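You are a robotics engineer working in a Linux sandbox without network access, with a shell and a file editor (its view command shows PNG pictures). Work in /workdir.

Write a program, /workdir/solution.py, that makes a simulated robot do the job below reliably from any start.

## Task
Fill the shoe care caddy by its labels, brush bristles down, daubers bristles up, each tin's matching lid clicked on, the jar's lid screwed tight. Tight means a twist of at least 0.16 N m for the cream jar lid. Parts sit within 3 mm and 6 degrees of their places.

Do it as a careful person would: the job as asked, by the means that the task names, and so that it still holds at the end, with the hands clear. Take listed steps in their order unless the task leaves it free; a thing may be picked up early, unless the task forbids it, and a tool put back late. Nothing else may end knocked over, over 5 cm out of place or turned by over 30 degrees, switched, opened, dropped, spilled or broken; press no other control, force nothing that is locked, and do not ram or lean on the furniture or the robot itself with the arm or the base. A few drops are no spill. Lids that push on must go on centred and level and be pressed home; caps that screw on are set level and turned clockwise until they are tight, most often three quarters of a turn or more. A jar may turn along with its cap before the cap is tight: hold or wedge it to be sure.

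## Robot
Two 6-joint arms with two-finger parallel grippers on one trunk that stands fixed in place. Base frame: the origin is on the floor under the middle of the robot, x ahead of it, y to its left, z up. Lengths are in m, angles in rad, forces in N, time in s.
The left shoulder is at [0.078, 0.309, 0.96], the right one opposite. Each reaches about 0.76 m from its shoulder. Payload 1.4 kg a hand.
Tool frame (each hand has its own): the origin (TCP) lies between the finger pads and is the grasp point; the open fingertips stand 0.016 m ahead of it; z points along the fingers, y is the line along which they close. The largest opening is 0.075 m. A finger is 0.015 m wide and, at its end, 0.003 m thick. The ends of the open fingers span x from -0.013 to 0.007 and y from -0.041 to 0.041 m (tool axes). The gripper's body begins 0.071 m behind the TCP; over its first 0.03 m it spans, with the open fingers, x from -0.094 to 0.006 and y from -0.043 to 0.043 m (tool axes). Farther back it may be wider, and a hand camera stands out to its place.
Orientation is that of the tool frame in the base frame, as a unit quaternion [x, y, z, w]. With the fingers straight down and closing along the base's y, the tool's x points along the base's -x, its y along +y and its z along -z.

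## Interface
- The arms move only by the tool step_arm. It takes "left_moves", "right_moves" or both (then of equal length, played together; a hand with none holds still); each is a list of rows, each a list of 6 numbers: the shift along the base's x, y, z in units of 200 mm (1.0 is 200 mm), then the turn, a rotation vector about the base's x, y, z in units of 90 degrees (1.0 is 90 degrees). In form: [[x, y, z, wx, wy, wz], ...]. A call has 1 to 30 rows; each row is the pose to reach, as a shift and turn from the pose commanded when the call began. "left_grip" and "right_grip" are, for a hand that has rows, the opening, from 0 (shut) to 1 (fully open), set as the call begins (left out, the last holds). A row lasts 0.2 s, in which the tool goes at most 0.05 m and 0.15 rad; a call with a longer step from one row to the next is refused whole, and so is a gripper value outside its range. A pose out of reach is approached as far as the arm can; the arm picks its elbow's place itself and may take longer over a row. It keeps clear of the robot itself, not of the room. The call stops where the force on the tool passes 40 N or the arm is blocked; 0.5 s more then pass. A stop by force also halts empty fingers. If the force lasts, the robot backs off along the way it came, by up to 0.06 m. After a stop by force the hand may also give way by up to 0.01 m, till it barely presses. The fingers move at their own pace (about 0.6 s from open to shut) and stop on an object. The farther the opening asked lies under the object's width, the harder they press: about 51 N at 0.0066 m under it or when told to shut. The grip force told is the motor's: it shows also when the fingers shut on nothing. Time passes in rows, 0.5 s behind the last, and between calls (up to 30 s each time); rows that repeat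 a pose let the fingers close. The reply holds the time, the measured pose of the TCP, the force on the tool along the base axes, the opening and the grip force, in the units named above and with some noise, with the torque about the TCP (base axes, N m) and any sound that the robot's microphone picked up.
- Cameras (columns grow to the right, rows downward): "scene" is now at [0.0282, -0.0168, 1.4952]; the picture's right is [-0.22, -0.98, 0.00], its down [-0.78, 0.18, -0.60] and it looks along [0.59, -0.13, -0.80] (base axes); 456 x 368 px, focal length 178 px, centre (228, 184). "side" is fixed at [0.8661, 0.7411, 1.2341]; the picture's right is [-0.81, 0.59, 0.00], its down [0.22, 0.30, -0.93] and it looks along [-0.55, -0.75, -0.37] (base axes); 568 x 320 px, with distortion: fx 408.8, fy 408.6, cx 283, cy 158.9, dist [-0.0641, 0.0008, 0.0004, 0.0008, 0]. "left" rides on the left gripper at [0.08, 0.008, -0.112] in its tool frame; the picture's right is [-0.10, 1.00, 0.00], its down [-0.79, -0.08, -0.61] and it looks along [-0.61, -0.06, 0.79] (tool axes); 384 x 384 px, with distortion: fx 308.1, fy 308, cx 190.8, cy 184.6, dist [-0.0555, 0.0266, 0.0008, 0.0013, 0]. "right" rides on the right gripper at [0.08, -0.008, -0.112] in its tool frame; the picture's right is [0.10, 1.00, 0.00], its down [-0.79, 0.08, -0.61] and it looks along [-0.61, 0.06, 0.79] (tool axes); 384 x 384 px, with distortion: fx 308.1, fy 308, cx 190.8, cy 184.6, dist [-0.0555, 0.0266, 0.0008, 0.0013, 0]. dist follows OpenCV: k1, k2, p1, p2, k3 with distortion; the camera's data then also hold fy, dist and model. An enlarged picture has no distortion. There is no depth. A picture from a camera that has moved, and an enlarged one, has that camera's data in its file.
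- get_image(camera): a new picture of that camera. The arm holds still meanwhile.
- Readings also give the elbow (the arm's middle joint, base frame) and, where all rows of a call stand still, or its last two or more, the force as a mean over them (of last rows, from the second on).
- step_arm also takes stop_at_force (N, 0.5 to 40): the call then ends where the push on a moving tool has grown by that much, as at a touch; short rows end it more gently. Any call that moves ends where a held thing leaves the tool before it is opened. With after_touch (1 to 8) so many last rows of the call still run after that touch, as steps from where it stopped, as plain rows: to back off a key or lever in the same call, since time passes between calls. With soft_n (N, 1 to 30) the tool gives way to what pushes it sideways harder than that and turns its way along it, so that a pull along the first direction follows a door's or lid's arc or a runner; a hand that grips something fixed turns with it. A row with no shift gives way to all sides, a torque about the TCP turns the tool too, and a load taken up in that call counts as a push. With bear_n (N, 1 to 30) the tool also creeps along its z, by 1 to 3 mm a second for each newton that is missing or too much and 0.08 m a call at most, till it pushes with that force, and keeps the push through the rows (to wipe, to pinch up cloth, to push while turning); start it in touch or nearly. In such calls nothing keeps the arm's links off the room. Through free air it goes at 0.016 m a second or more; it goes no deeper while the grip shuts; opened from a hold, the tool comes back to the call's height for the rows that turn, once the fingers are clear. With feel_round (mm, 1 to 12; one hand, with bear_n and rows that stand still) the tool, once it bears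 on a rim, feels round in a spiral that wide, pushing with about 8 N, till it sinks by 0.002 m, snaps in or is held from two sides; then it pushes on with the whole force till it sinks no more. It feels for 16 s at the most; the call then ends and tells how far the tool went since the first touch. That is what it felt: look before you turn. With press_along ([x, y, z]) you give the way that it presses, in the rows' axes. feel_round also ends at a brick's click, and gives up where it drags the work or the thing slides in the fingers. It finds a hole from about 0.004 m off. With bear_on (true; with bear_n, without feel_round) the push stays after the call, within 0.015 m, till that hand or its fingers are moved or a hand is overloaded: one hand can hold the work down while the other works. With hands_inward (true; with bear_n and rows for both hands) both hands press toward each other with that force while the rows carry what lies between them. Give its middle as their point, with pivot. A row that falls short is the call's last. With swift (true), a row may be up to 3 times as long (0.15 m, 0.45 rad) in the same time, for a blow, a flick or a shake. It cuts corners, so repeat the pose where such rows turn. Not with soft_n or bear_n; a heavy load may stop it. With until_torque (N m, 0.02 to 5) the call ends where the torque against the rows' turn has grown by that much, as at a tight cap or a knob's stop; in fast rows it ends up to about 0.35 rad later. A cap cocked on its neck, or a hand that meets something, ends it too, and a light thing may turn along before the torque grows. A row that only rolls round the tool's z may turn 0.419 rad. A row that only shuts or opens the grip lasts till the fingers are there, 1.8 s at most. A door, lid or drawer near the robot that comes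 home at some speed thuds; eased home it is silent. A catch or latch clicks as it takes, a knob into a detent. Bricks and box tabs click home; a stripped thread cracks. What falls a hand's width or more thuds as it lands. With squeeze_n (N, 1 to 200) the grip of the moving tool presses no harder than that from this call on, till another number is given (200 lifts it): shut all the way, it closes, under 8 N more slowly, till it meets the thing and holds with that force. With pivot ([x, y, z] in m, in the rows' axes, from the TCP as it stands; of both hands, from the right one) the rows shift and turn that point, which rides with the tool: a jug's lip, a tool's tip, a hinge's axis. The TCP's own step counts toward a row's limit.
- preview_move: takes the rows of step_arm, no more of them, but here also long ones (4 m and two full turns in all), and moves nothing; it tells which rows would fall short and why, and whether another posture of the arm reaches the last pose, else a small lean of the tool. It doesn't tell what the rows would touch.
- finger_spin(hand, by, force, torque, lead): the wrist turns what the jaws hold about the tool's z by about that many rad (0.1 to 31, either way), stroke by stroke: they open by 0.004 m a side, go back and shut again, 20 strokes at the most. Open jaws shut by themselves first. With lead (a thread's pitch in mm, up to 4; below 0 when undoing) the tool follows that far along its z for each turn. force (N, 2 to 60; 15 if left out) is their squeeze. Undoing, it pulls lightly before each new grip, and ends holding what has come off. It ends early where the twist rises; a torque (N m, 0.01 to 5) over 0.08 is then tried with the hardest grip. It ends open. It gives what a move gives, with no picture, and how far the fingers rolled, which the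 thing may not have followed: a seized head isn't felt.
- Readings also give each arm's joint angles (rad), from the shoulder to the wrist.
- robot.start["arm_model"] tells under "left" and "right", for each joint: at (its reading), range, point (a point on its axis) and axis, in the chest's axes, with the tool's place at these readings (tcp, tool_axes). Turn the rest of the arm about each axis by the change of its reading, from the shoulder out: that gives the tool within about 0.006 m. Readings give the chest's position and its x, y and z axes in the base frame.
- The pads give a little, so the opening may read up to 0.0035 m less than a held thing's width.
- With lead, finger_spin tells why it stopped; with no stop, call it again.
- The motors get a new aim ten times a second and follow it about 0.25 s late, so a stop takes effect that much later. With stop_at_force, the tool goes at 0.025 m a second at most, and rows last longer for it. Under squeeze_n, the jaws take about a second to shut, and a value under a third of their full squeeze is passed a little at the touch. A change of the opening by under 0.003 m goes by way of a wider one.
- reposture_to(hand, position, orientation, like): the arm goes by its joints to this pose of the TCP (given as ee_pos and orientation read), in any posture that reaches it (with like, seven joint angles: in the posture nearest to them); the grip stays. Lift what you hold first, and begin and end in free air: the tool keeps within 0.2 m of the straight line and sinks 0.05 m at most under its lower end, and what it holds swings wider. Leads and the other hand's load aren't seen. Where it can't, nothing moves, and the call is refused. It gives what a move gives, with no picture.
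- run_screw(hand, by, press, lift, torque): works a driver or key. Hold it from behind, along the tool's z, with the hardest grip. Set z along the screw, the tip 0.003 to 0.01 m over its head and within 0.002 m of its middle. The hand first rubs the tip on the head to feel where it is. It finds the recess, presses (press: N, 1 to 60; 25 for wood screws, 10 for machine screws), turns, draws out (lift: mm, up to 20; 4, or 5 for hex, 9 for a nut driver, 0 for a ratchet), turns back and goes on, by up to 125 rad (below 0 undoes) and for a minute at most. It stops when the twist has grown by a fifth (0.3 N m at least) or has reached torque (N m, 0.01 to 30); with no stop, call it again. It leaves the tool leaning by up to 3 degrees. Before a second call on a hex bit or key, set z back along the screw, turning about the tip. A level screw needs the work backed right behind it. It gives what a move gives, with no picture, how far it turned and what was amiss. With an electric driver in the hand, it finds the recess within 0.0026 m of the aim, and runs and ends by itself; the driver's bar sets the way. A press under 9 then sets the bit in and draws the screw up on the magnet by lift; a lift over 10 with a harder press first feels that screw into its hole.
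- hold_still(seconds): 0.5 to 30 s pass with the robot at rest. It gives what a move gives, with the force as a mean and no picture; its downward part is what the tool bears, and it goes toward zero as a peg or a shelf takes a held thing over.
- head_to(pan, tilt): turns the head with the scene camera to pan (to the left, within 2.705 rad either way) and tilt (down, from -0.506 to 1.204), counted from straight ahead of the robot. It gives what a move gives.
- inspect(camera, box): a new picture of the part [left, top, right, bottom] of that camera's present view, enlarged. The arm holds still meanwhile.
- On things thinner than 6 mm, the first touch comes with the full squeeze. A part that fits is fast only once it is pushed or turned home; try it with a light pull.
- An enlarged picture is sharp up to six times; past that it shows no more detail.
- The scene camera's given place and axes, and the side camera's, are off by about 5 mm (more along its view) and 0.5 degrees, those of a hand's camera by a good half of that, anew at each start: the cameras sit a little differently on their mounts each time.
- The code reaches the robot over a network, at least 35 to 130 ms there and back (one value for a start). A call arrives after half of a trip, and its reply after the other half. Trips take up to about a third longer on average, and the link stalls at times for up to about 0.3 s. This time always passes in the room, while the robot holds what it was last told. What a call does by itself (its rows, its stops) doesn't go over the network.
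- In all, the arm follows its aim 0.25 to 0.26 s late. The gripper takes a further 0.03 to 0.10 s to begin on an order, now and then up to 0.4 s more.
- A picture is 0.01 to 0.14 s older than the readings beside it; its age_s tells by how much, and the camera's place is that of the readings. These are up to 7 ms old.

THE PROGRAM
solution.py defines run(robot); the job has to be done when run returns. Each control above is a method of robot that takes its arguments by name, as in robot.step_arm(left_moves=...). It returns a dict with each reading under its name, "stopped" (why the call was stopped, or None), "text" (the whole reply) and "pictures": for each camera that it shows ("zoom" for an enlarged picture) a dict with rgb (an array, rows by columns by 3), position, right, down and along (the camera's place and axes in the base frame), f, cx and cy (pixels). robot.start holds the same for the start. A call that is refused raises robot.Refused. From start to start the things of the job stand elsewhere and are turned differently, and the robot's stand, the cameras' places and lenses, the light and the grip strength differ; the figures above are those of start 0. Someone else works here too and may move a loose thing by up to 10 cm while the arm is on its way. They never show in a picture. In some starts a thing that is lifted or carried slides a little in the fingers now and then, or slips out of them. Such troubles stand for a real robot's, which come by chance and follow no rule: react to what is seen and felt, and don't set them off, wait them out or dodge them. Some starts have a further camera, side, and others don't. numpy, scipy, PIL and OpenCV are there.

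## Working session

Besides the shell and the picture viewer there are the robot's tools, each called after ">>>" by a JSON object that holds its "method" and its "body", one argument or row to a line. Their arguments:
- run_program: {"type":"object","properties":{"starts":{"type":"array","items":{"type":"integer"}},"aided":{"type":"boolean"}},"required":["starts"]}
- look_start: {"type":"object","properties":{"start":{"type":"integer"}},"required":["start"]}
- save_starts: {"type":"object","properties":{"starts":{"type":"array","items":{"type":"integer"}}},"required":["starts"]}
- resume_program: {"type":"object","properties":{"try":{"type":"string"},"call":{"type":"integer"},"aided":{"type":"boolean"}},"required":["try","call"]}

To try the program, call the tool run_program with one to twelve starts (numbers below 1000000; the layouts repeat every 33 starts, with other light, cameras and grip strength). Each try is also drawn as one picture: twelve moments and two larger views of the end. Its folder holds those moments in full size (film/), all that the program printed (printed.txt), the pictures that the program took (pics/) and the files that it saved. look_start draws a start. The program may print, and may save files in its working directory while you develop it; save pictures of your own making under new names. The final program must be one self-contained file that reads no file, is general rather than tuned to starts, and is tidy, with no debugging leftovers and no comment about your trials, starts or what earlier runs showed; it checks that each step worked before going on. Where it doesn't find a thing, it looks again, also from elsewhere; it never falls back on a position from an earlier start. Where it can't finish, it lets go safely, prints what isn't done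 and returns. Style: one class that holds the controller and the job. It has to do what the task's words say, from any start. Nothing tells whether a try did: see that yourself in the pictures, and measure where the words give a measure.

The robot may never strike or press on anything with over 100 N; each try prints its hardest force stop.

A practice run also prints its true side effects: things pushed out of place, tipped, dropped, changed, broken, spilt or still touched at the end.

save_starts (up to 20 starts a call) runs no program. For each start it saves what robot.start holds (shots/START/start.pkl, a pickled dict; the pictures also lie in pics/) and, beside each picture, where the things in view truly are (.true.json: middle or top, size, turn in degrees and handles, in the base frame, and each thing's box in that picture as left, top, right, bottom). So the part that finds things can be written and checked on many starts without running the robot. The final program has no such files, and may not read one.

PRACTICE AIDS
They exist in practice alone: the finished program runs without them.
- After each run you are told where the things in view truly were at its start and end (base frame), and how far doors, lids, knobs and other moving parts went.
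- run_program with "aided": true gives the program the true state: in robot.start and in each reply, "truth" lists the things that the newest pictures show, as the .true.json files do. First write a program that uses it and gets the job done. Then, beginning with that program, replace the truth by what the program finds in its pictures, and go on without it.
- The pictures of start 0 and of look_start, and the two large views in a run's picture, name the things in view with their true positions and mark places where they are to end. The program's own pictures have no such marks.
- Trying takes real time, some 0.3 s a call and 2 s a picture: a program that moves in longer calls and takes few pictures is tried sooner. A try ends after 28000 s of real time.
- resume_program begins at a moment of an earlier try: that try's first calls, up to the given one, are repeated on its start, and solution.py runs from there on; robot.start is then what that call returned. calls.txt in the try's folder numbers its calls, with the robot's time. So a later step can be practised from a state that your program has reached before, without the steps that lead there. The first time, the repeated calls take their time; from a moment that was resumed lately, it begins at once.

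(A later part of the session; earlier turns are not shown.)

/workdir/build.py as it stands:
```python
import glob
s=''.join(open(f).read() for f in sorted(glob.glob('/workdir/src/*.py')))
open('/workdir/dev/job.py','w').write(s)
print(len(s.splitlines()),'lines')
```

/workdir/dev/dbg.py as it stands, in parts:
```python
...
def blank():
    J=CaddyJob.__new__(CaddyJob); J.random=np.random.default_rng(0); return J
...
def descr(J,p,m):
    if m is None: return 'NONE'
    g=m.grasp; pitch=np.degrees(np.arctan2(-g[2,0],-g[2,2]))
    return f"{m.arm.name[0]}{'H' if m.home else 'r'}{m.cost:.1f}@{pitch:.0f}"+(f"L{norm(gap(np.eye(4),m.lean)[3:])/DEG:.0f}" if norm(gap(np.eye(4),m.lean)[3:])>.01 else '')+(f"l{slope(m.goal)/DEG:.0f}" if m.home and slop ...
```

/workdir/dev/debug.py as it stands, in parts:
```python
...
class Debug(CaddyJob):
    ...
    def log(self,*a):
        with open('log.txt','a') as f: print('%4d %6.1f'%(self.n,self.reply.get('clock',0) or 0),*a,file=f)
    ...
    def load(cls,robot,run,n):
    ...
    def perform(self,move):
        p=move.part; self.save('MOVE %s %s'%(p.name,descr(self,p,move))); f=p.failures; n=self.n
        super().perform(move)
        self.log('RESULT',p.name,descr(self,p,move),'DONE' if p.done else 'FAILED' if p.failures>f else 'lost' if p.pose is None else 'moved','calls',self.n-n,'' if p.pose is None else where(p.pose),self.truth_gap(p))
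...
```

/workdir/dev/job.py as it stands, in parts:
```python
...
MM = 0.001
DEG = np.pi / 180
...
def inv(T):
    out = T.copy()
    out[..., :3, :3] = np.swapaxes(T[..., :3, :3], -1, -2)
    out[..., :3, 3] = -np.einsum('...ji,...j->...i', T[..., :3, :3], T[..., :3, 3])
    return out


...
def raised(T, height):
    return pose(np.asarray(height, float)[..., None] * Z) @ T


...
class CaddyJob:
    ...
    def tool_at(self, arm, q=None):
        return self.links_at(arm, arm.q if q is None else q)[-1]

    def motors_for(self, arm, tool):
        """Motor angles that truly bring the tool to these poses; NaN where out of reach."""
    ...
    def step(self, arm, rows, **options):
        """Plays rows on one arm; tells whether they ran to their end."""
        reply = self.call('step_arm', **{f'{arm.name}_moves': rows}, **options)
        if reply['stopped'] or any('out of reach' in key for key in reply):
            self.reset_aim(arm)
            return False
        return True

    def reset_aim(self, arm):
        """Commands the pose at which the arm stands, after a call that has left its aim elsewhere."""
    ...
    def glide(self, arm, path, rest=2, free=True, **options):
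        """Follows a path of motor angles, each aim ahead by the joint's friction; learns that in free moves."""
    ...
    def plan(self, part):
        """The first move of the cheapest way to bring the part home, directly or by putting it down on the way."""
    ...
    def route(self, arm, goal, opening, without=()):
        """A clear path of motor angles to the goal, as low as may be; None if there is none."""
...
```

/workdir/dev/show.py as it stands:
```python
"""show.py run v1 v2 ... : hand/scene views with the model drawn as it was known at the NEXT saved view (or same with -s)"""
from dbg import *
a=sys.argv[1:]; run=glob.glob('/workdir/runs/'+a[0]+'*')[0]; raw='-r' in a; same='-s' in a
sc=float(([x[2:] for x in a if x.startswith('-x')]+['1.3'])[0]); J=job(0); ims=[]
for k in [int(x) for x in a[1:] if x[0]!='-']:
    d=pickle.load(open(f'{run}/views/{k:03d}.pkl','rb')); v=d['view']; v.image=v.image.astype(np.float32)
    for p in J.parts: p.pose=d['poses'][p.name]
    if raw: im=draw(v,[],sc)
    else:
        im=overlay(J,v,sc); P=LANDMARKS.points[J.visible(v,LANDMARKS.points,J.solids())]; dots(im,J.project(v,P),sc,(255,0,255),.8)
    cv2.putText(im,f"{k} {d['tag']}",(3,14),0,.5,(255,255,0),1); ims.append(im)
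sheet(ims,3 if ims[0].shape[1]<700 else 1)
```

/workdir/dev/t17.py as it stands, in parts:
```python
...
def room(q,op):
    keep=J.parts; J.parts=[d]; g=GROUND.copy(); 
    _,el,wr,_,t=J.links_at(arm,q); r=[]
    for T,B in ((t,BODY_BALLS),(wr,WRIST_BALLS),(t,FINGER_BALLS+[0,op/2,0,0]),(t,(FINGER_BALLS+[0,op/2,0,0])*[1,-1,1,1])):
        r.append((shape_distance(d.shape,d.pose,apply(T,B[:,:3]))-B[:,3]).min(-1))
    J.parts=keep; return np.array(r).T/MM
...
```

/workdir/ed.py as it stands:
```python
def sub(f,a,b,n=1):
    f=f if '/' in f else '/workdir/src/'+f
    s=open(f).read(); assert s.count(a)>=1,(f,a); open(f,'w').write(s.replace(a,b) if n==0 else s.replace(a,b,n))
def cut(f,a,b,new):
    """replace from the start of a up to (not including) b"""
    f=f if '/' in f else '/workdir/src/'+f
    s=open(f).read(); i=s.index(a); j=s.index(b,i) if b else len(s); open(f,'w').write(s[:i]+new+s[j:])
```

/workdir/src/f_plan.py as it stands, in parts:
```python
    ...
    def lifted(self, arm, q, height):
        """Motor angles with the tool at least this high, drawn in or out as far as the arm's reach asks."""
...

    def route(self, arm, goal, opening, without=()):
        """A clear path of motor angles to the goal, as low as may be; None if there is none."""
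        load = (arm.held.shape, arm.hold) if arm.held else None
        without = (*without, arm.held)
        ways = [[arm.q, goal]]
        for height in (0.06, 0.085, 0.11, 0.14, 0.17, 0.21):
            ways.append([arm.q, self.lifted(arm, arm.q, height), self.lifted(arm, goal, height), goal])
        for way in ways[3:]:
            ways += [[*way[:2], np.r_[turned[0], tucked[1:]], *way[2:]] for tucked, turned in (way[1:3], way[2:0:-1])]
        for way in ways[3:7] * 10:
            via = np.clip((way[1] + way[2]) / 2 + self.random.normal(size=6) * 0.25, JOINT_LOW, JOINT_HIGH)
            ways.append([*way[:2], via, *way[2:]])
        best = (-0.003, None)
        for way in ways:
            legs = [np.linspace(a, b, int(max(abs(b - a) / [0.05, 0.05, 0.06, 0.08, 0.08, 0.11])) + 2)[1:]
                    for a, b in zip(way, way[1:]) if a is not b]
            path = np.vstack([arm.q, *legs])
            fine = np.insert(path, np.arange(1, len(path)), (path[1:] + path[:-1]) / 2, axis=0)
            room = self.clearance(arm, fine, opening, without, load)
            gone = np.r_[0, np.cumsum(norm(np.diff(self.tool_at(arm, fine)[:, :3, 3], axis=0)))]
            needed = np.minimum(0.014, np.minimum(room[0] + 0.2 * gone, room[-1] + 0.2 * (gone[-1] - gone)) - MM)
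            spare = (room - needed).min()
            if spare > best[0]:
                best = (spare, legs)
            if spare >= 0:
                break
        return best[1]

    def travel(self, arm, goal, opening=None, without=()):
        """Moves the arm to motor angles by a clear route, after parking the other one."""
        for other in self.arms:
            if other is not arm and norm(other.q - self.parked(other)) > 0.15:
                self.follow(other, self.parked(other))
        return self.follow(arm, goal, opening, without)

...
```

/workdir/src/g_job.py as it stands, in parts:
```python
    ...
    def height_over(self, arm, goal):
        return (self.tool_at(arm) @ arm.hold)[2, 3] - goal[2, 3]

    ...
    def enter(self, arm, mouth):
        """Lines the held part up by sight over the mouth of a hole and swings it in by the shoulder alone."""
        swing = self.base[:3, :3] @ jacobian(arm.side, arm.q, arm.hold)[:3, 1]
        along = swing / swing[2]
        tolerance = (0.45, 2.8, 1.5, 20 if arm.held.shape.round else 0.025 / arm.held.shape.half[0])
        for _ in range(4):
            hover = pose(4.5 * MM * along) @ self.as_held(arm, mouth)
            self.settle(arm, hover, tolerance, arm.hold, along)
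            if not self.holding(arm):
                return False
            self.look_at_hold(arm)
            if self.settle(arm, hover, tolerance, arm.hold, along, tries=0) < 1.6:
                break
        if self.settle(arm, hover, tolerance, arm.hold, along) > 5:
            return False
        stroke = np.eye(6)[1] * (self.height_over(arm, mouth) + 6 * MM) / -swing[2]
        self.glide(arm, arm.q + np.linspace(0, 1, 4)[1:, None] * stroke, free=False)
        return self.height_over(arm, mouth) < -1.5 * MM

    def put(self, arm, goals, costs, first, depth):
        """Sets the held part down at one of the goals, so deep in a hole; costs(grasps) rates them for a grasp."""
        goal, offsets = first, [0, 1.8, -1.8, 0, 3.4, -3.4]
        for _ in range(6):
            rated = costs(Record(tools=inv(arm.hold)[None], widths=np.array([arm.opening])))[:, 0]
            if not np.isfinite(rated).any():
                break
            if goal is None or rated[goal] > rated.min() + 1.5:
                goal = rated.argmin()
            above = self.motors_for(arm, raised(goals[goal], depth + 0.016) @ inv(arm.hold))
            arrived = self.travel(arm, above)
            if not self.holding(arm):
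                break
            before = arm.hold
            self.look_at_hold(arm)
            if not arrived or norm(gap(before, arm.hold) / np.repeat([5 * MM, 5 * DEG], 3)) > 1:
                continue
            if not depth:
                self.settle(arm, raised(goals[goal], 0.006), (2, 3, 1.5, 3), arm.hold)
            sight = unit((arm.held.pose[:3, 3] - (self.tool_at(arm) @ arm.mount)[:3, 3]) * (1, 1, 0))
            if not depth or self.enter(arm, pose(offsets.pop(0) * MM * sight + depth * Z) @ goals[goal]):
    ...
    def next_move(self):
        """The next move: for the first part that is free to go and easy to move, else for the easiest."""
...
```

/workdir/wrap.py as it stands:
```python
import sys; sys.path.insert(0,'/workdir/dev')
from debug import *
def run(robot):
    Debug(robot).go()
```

```bash
cd /workdir/dev && python show.py 043_start43 12 13 14 19 -x1.2; cat > t30.py <<'EOF'
from dbg import *
J=blank(); vars(J).update(pickle.load(open('/workdir/runs/043_start38/state69.pkl','rb'))); arm=J.arms[1]
p=J.parts[1]; m=J.plan(p); print(descr(J,p,m))
tool=raised(m.start@m.lean@m.grasp,.012); arm.q=J.motors_for(arm,tool); arm.held=p; arm.hold=inv(m.grasp)
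goal=J.motors_for(arm,raised(m.goal,p.depth+.016)@m.grasp); print(arm.q/DEG,goal/DEG,(arm.q-goal)/DEG)
cl=J.clearance
def spy(arm,q,*a):
    r=cl(arm,q,*a); 
    if spy.n<8: print((r/MM).round().astype(int).tolist()); spy.n+=1
    return r
spy.n=0; J.clearance=spy
print(J.route(arm,goal,.0375) is not None)
EOF
python t30.py
```

```text
rH0.2@5
[-22.87  38.49  91.49  45.87  97.05  64.36] [ 39.57  56.32  51.82  67.45  87.3  -49.16] [-62.44 -17.83  39.67 -21.57   9.75 113.52]
[9, 3, -3, -4, -5, -11, -16, -19, -18, -21, -24, -25, -24, -24, -25, -26, -26, -20, -22, -19, -10, -10, -10, -9, -8, -8, -7, -7, -6, -5, -14, -17, -14, -10, -7, -3, -2, -1, -1, -1, 0, 0, 8, 15, 16]
[9, 9, 9, 3, -3, -4, -4, -9, -10, -13, -17, -18, -17, -19, -21, -23, -23, -26, -26, -20, -21, -16, -17, -9, -4, -6, -8, -7, -9, -6, -7, -11, -14, -13, -13, -10, -6, -2, 0, 0, 0, 0, 0, 0, 8, 16, 16]
[9, 8, 8, 9, 12, 6, 2, 1, 5, 4, 0, -3, -4, -7, -10, -14, -17, -20, -23, -25, -24, -19, -21, -10, -9, -1, 5, 3, 1, 0, -1, -2, -1, -3, -7, -5, -4, -3, -2, 1, 5, 7, 7, 7, 6, 6, 10, 20, 20, 18, 16]
[9, 8, 8, 9, 12, 18, 20, 20, 18, 18, 14, 15, 9, 4, -1, -6, -10, -14, -18, -21, -22, -22, -22, -19, -19, -10, 3, 10, 19, 20, 20, 20, 20, 16, 14, 7, 8, 10, 12, 13, 15, 18, 20, 20, 20, 20, 20, 20, 20, 20, 20, 20, 20, 20, 16]
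[9, 7, 7, 8, 13, 20, 20, 20, 20, 20, 20, 17, 13, 16, 11, 7, 2, -3, -7, -11, -15, -15, -15, -15, -14, -14, -13, 0, 10, 20, 20, 20, 20, 20, 20, 20, 18, 15, 17, 20, 20, 20, 20, 20, 20, 20, 20, 20, 20, 20, 20, 20, 20, 20, 20, 20, 20, 20, 20, 20, 20, 20, 16]
[9, 7, 6, 6, 9, 14, 20, 20, 20, 20, 20, 20, 20, 20, 20, 20, 20, 20, 20, 17, 15, 13, 13, 13, 13, 13, 13, 13, 13, 14, 14, 14, 19, 20, 20, 20, 20, 20, 20, 20, 20, 20, 20, 20, 20, 20, 20, 20, 20, 20, 20, 20, 20, 20, 20, 20, 20, 20, 20, 20, 20, 20, 20, 20, 16]
[9, 7, 5, 4, 5, 8, 13, 19, 20, 20, 20, 20, 20, 20, 20, 20, 20, 20, 20, 20, 20, 20, 20, 20, 20, 20, 20, 20, 20, 20, 20, 20, 20, 20, 20, 20, 20, 20, 20, 20, 20, 20, 20, 20, 20, 20, 20, 20, 20, 20, 20, 20, 20, 20, 20, 20, 20, 20, 20, 20, 20, 20, 20, 20, 20, 20, 20, 20, 20, 20, 20, 20, 20, 20, 20, 20, 16]
[9, 8, 8, 9, 12, 18, 20, 20, 20, 20, 20, 20, 20, 18, 17, 15, 14, 12, 11, 9, 8, 7, 6, 6, 6, 6, 7, 14, 20, 20, 20, 20, 20, 20, 20, 20, 20, 20, 20, 20, 20, 20, 20, 20, 20, 20, 20, 20, 20, 20, 20, 20, 20, 20, 20, 20, 20, 20, 20, 20, 20, 20, 20, 20, 20, 20, 20, 20, 20, 20, 20, 20, 20, 20, 20, 20, 20, 20, 20, 20, 20, 20, 20, 20, 20, 20, 20, 20, 20, 20, 20, 20, 16]
False
```

View /workdir/v.png

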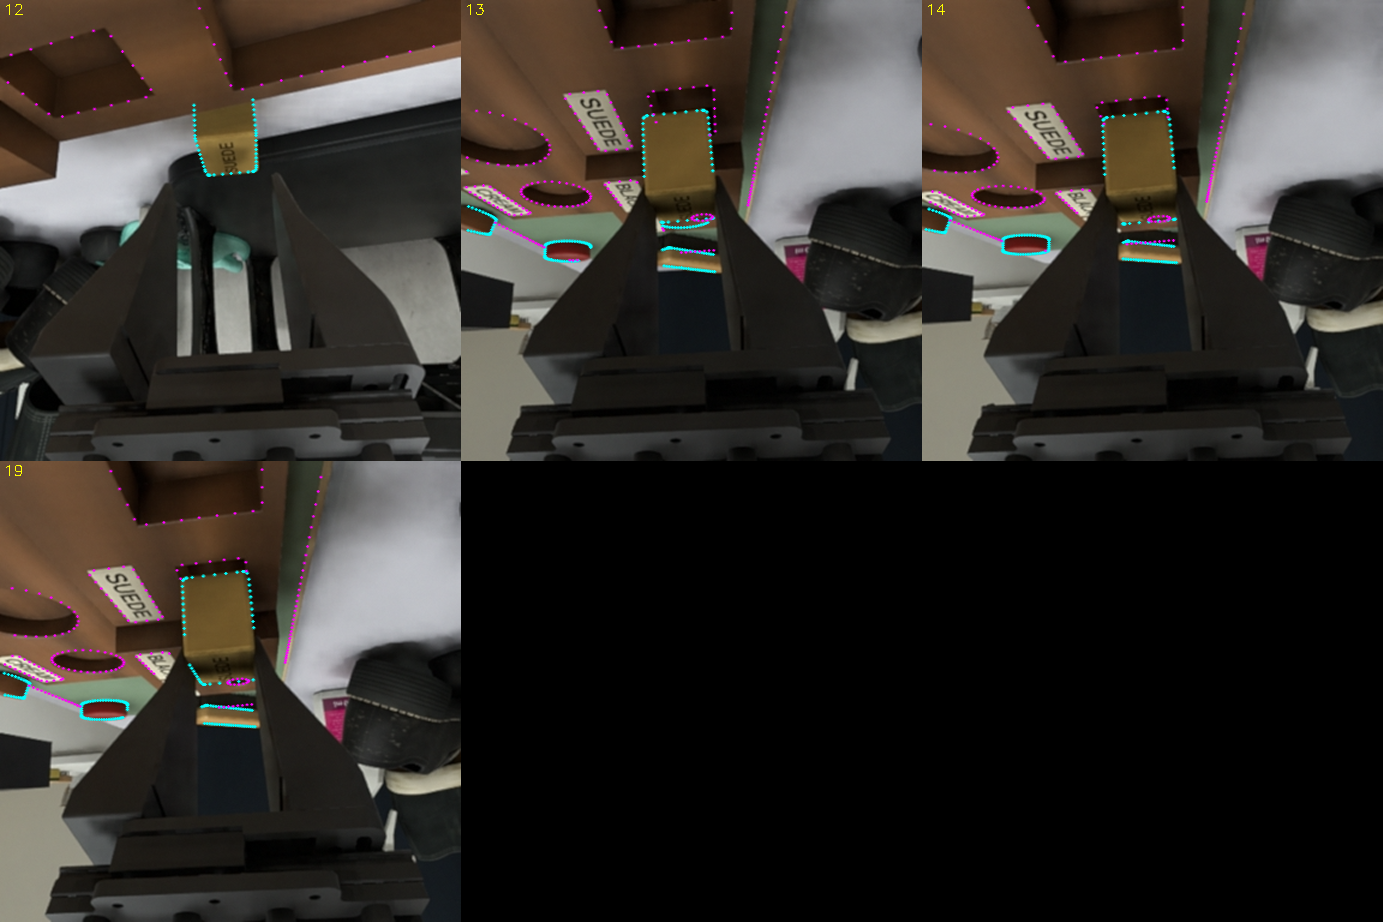

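```bash
cd /workdir && cat > /tmp/e.py <<'EOF'
from ed import *
cut('src/f_plan.py',"        ways = [[arm.q, goal]]\n","        best = (-0.003, None)","""
        def climb(q, height):
            return [q, self.lifted(arm, q, min(height, self.tool_at(arm, q)[2, 3] + 0.04)), self.lifted(arm, q, height)]

        climbs = [(climb(arm.q, height), climb(goal, height)[::-1]) for height in (0.06, 0.085, 0.11, 0.14, 0.17, 0.21)]
        ways = [[arm.q, goal]] + [up + down for up, down in climbs]
        for up, down in climbs[2:]:
            ways += [[*up, np.r_[turned[0], tucked[1:]], *down] for tucked, turned in ((up[-1], down[0]), (down[0], up[-1]))]
        for up, down in climbs[2:] * 10:
            via = np.clip((up[-1] + down[0]) / 2 + self.random.normal(size=6) * 0.25, JOINT_LOW, JOINT_HIGH)
            ways.append([*up, via, *down])
""")
s=open('src/f_plan.py').read()
print(s[s.index('    def route'):s.index('    def travel')])
EOF
python /tmp/e.py; cat ed.py
```

```text
    def route(self, arm, goal, opening, without=()):
        """A clear path of motor angles to the goal, as low as may be; None if there is none."""
        load = (arm.held.shape, arm.hold) if arm.held else None
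        without = (*without, arm.held)

        def climb(q, height):
            return [q, self.lifted(arm, q, min(height, self.tool_at(arm, q)[2, 3] + 0.04)), self.lifted(arm, q, height)]

        climbs = [(climb(arm.q, height), climb(goal, height)[::-1]) for height in (0.06, 0.085, 0.11, 0.14, 0.17, 0.21)]
        ways = [[arm.q, goal]] + [up + down for up, down in climbs]
        for up, down in climbs[2:]:
            ways += [[*up, np.r_[turned[0], tucked[1:]], *down] for tucked, turned in ((up[-1], down[0]), (down[0], up[-1]))]
        for up, down in climbs[2:] * 10:
            via = np.clip((up[-1] + down[0]) / 2 + self.random.normal(size=6) * 0.25, JOINT_LOW, JOINT_HIGH)
            ways.append([*up, via, *down])
        best = (-0.003, None)
        for way in ways:
            legs = [np.linspace(a, b, int(max(abs(b - a) / [0.05, 0.05, 0.06, 0.08, 0.08, 0.11])) + 2)[1:]
                    for a, b in zip(way, way[1:]) if a is not b]
            path = np.vstack([arm.q, *legs])
            fine = np.insert(path, np.arange(1, len(path)), (path[1:] + path[:-1]) / 2, axis=0)
            room = self.clearance(arm, fine, opening, without, load)
            gone = np.r_[0, np.cumsum(norm(np.diff(self.tool_at(arm, fine)[:, :3, 3], axis=0)))]
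            needed = np.minimum(0.014, np.minimum(room[0] + 0.2 * gone, room[-1] + 0.2 * (gone[-1] - gone)) - MM)
            spare = (room - needed).min()
            if spare > best[0]:
                best = (spare, legs)
            if spare >= 0:
                break
        return best[1]


def sub(f,a,b,n=1):
    f=f if '/' in f else '/workdir/src/'+f
    s=open(f).read(); assert s.count(a)>=1,(f,a); open(f,'w').write(s.replace(a,b) if n==0 else s.replace(a,b,n))
def cut(f,a,b,new):
    """replace from the start of a up to (not including) b"""
    f=f if '/' in f else '/workdir/src/'+f
    s=open(f).read(); i=s.index(a); j=s.index(b,i) if b else len(s); open(f,'w').write(s[:i]+new+s[j:])
```

```bash
cd /workdir && cat > /tmp/e.py <<'EOF'
from ed import *
sub('f_plan.py',"best = (-0.003, None)","best = (-np.inf, None)")
sub('f_plan.py',"for a, b in zip(way, way[1:]) if a is not b]","for a, b in zip(way, way[1:]) if (a != b).any()]")
sub('f_plan.py',"            if spare > best[0]:\n","            if spare > best[0] and room.min() > min(room[0], room[-1], 0.005) - 0.003:\n")
sub('g_job.py',"goal, offsets = first, [0, 1.8, -1.8, 0, 3.4, -3.4]","goal, offsets, shunned = first, [0, 1.8, -1.8, 0, 3.4, -3.4], np.zeros(len(goals))")
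sub('g_job.py',"widths=np.array([arm.opening])))[:, 0]\n","widths=np.array([arm.opening])))[:, 0] + shunned\n")
sub('g_job.py',"""            arrived = self.travel(arm, above)
""","""            arrived = self.travel(arm, above)
            shunned[goal] += 2 * (not arrived)
""")
sub('g_job.py',"""        self.glide(arm, arm.q + np.linspace(0, 1, 4)[1:, None] * stroke, free=False)
        return self.height_over(arm, mouth) < -1.5 * MM
""","""        self.glide(arm, arm.q + np.linspace(0, 1, 4)[1:, None] * stroke, free=False)
        if self.height_over(arm, mouth) > -1.5 * MM:
            self.step(arm, [[0] * 6] * 3, bear_n=9, feel_round=4, press_along=[0, 0, -1])
            self.reset_aim(arm)
        return self.height_over(arm, mouth) < -1.5 * MM
""")
EOF
python /tmp/e.py; python build.py; cd dev; python t30.py | tail -1; cd ..; ls runs/043_start43/state*; cat > solution.py <<'EOF'
import sys; sys.path.insert(0,'/workdir/dev')
from debug import *
def run(robot):
    J=Debug.load(robot,'043_start43',32)
    call=J.call
    def spy(c,**k):
        r=call(c,**k)
        if 'feel_round' in k: J.log('FEEL',r['text'][:1500].replace('\n',' | '))
        return r
    J.call=spy; J.save=lambda *a:None
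    J.perform(J.next_move())
EOF
```

```text
1869 lines
True
runs/043_start43/state142.pkl
runs/043_start43/state152.pkl
runs/043_start43/state197.pkl
runs/043_start43/state234.pkl
runs/043_start43/state268.pkl
runs/043_start43/state312.pkl
runs/043_start43/state32.pkl
runs/043_start43/state344.pkl
runs/043_start43/state363.pkl
runs/043_start43/state385.pkl
runs/043_start43/state420.pkl
runs/043_start43/state459.pkl
runs/043_start43/state488.pkl
runs/043_start43/state526.pkl
runs/043_start43/state554.pkl
runs/043_start43/state627.pkl
runs/043_start43/state637.pkl
runs/043_start43/state687.pkl
```

>>> {"method": "resume_program", "body": {
  "try": "043_start43",
  "call": 32,
  "aided": true
}}

```text
start 43: the program ran to its end; ended at 164 s after 41 calls; force stops 0; side effects: none; picture: runs/044_start43/film.png
truly, at the start (base frame, m): black wax tin middle [0.233, 0.175, 0.775], turned 49.0 degrees; brown wax tin middle [0.335, 0.377, 0.77], turned 22.0 degrees; red wax tin middle [0.422, 0.226, 0.775], turned -155.0 degrees; shoe cream jar middle [0.425, 0.385, 0.776], turned 94.0 degrees; horsehair brush middle [0.433, -0.387, 0.779], turned -46.0 degrees; suede block middle [0.518, -0.043, 0.767], turned 170.0 degrees; black dauber middle [0.373, 0.116, 0.811], turned -113.0 degrees; white dauber middle [0.33, 0.14, 0.811], turned -90.0 degrees; black wax lid middle [0.43, -0.258, 0.769], turned -67.0 degrees; brown wax lid middle [0.222, -0.232, 0.766], turned 71.0 degrees; red wax lid middle [0.266, -0.376, 0.769], turned -128.0 degrees; cream jar lid middle [0.28, 0.295, 0.769], turned -90.0 degrees; spray trigger middle [0.622, -0.462, 0.948], turned to -0.0 degrees (shut 0.0, open 20.0); shoe cleaner spray bottle middle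 [0.596, -0.464, 0.872], turned -174.0 degrees; lower side post middle [0.634, 0.142, 0.832], turned -88.0 degrees; shoe care work board middle [0.365, -0.05, 0.768], turned -90.0 degrees
truly, at the end (base frame, m): black wax tin middle [0.233, 0.175, 0.775], turned 49.0 degrees; brown wax tin middle [0.335, 0.377, 0.77], turned 22.0 degrees; red wax tin middle [0.422, 0.226, 0.775], turned -155.0 degrees; shoe cream jar middle [0.425, 0.385, 0.776], turned 94.0 degrees; horsehair brush middle [0.433, -0.387, 0.779], turned -46.0 degrees; suede block middle [0.449, -0.072, 0.788], turned 90.0 degrees; black dauber middle [0.373, 0.116, 0.811], turned -113.0 degrees; white dauber middle [0.33, 0.14, 0.811], turned -90.0 degrees; black wax lid middle [0.43, -0.258, 0.769], turned -67.0 degrees; brown wax lid middle [0.222, -0.232, 0.766], turned 71.0 degrees; red wax lid middle [0.266, -0.376, 0.769], turned -128.0 degrees; cream jar lid middle [0.28, 0.295, 0.769], turned -90.0 degrees; shoe care caddy middle [0.385, -0.05, 0.782], turned -90.0 degrees; shoe care work board middle [0.365, -0.05, 0.768], turned -90.0 degrees; lower side post middle [0.642, -0.1, 0.832], turned -88.0 degrees; loose side post middle [0.661, -0.005, 0.926], turned -112.0 degrees
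truly, parts that move: spray trigger turns from 0 (shut) to 20 (open) degrees: -0 at the start, -0 to -0 on the way, -0 at the end
```

```bash
cd /workdir && grep -v -e ' cal ' -e follow runs/044*/log.txt | cut -c1-900
```

```text
  32  100.8 PLAN suede block lH0.8@35 0.4s
  38  116.5  located suede block merit 1.56 sup 0.76 n 47 [-1.1 0.8 1.0 | 0.1 -0.2 1.5] (132.9 7.3 -10.0 t0.4)
  39  118.4  settle 0.1 in 1 miss [-0.1 -0.4 -0.7 | 0.1 0.1 -0.1]
  41  121.1  settle 0.4 in 1 miss [-0.5 0.2 -0.2 | 0.1 -0.1 0.3]
  42  123.0  grip 0.0 -> 24.6 58.9
  42  123.0  pick True
  47  131.7  hold suede block sup 0.77 n 42 change [1.3 -0.2 -2.3 | 0.4 2.4 -1.2] (64.8 -14.8 41.3 t3.3) true [ 65. -18.  56.] t2 y89.0 est-true [0.1 2.3 2.3]
  50  135.2  settle 0.5 in 3 miss [-0.4 0.1 -0.6 | -0.3 0.1 -0.1]
  52  136.3  hold suede block sup 0.78 n 44 change [-0.0 -0.2 -0.1 | 0.3 1.1 0.8] (64.1 -21.9 31.8 t0.6) true [ 64. -24.  47.] t3 y89.0 est-true [0.1 2.  1.8]
  52  136.3  settle 1.9 in 0 miss [-0.8 -0.0 0.2 | 0.6 -0.1 -0.7]
  55  139.3  settle 0.5 in 3 miss [0.1 -0.4 0.8 | 0.7 -0.1 0.1]
  57  140.5  hold suede block sup 0.78 n 43 change [-0.0 0.1 0.0 | -0.2 -0.1 -0.3] (64.8 -21.2 31.5 t0.8) true [ 65. -23.  47.] t2 y90.0 est-true [-0.2  1.6  1.5]
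  57  140.5  settle 1.3 in 0 miss [-0.2 0.5 0.1 | 0.8 0.1 0.5]
  62  145.5  settle 0.4 in 5 miss [-0.0 -0.0 0.2 | 0.7 -0.0 0.4]
  64  153.8   CALL step_arm {'bear_n': 9, 'feel_round': 4, 'press_along': [0, 0, -1]} STOP stopped in row 3 (left hand): it sank and bears again, or is held from two sides; the commanded pose is now the measured one {'the left tool went since the first touch': [0.0, 0.0009, -0.0149], 'stopped in row 3 (left hand)': 'it sank and bears again, or is held from two sides; the commanded pose is now the measured one'}
  64  153.8 FEEL clock: 153.8 | left_ee_pos: [0.4504, -0.0737, 0.8142] | left_orientation: [0.678, 0.653, -0.227, 0.249] | left_wrist_force: [-1.7, 1.0, 2.7] | left_mean force: [-0.4, 2.45, 7.0] | left_moment: [0.21, -0.09, -0.04] | left_grip_width: 0.0246 | left_grip_force: 59.0 | left_joint angles: [0.665, 0.869, 0.0, 1.325, 0.466, 1.059, -0.815] | left_elbow: [0.2331, 0.1633, 1.1289] | right_ee_pos: [0.171, -0.5284, 1.0034] | right_orientation: [0.524, 0.852, -0.001, 0.003] | right_wrist_force: [-0.2, -0.3, 0.2] | right_mean force: [-0.01, 0.0, 0.16] | right_moment: [0.05, 0.01, 0.01] | right_grip_width: 0.0748 | right_grip_force: 0.0 | right_joint angles: [-1.119, 0.096, 0.0, 1.632, 1.408, 1.569, -0.014] | right_elbow: [0.081, -0.339, 1.2221] | left joints allow a turn about the tool's z of: [1.222, -2.967] | the left tool went since the first touch: [0.0, 0.0009, -0.0149] | chest po
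  66  155.3  enter True [-0.3 0.6 -14.5 | 0.5 0.9 0.8] F [-0.5  1.1  1.1]
  67  156.9  lower stopped 1.6 above (63.0 -21.3 11.8 t0.8) F [-1.8  1.5  5.6] [ 0.2  -0.06  0.01]
  71  161.5  grip 39.6 -> 40.0 0.1
  73  163.7  located suede block merit 1.80 sup 0.80 n 47 [0.6 0.4 -1.2 | 0.3 -0.3 -0.5] (64.1 -20.4 11.3 t0.5)
  73  163.7 RESULT suede block lH0.8@35 DONE calls 41 (63.9 -21.0 10.2 t0.0) true [ 64. -22.  27.] t0 y90.0 est-true [-0.1  1.   0.2]
```

```bash
cd /workdir && cp wrap.py solution.py && (nohup sh -c 'for i in $(seq 1 200); do free -m | awk "NR==2{print \$3}"; sleep 20; done' > /tmp/mem.txt 2>&1 &)
```

```text
(no output)
```

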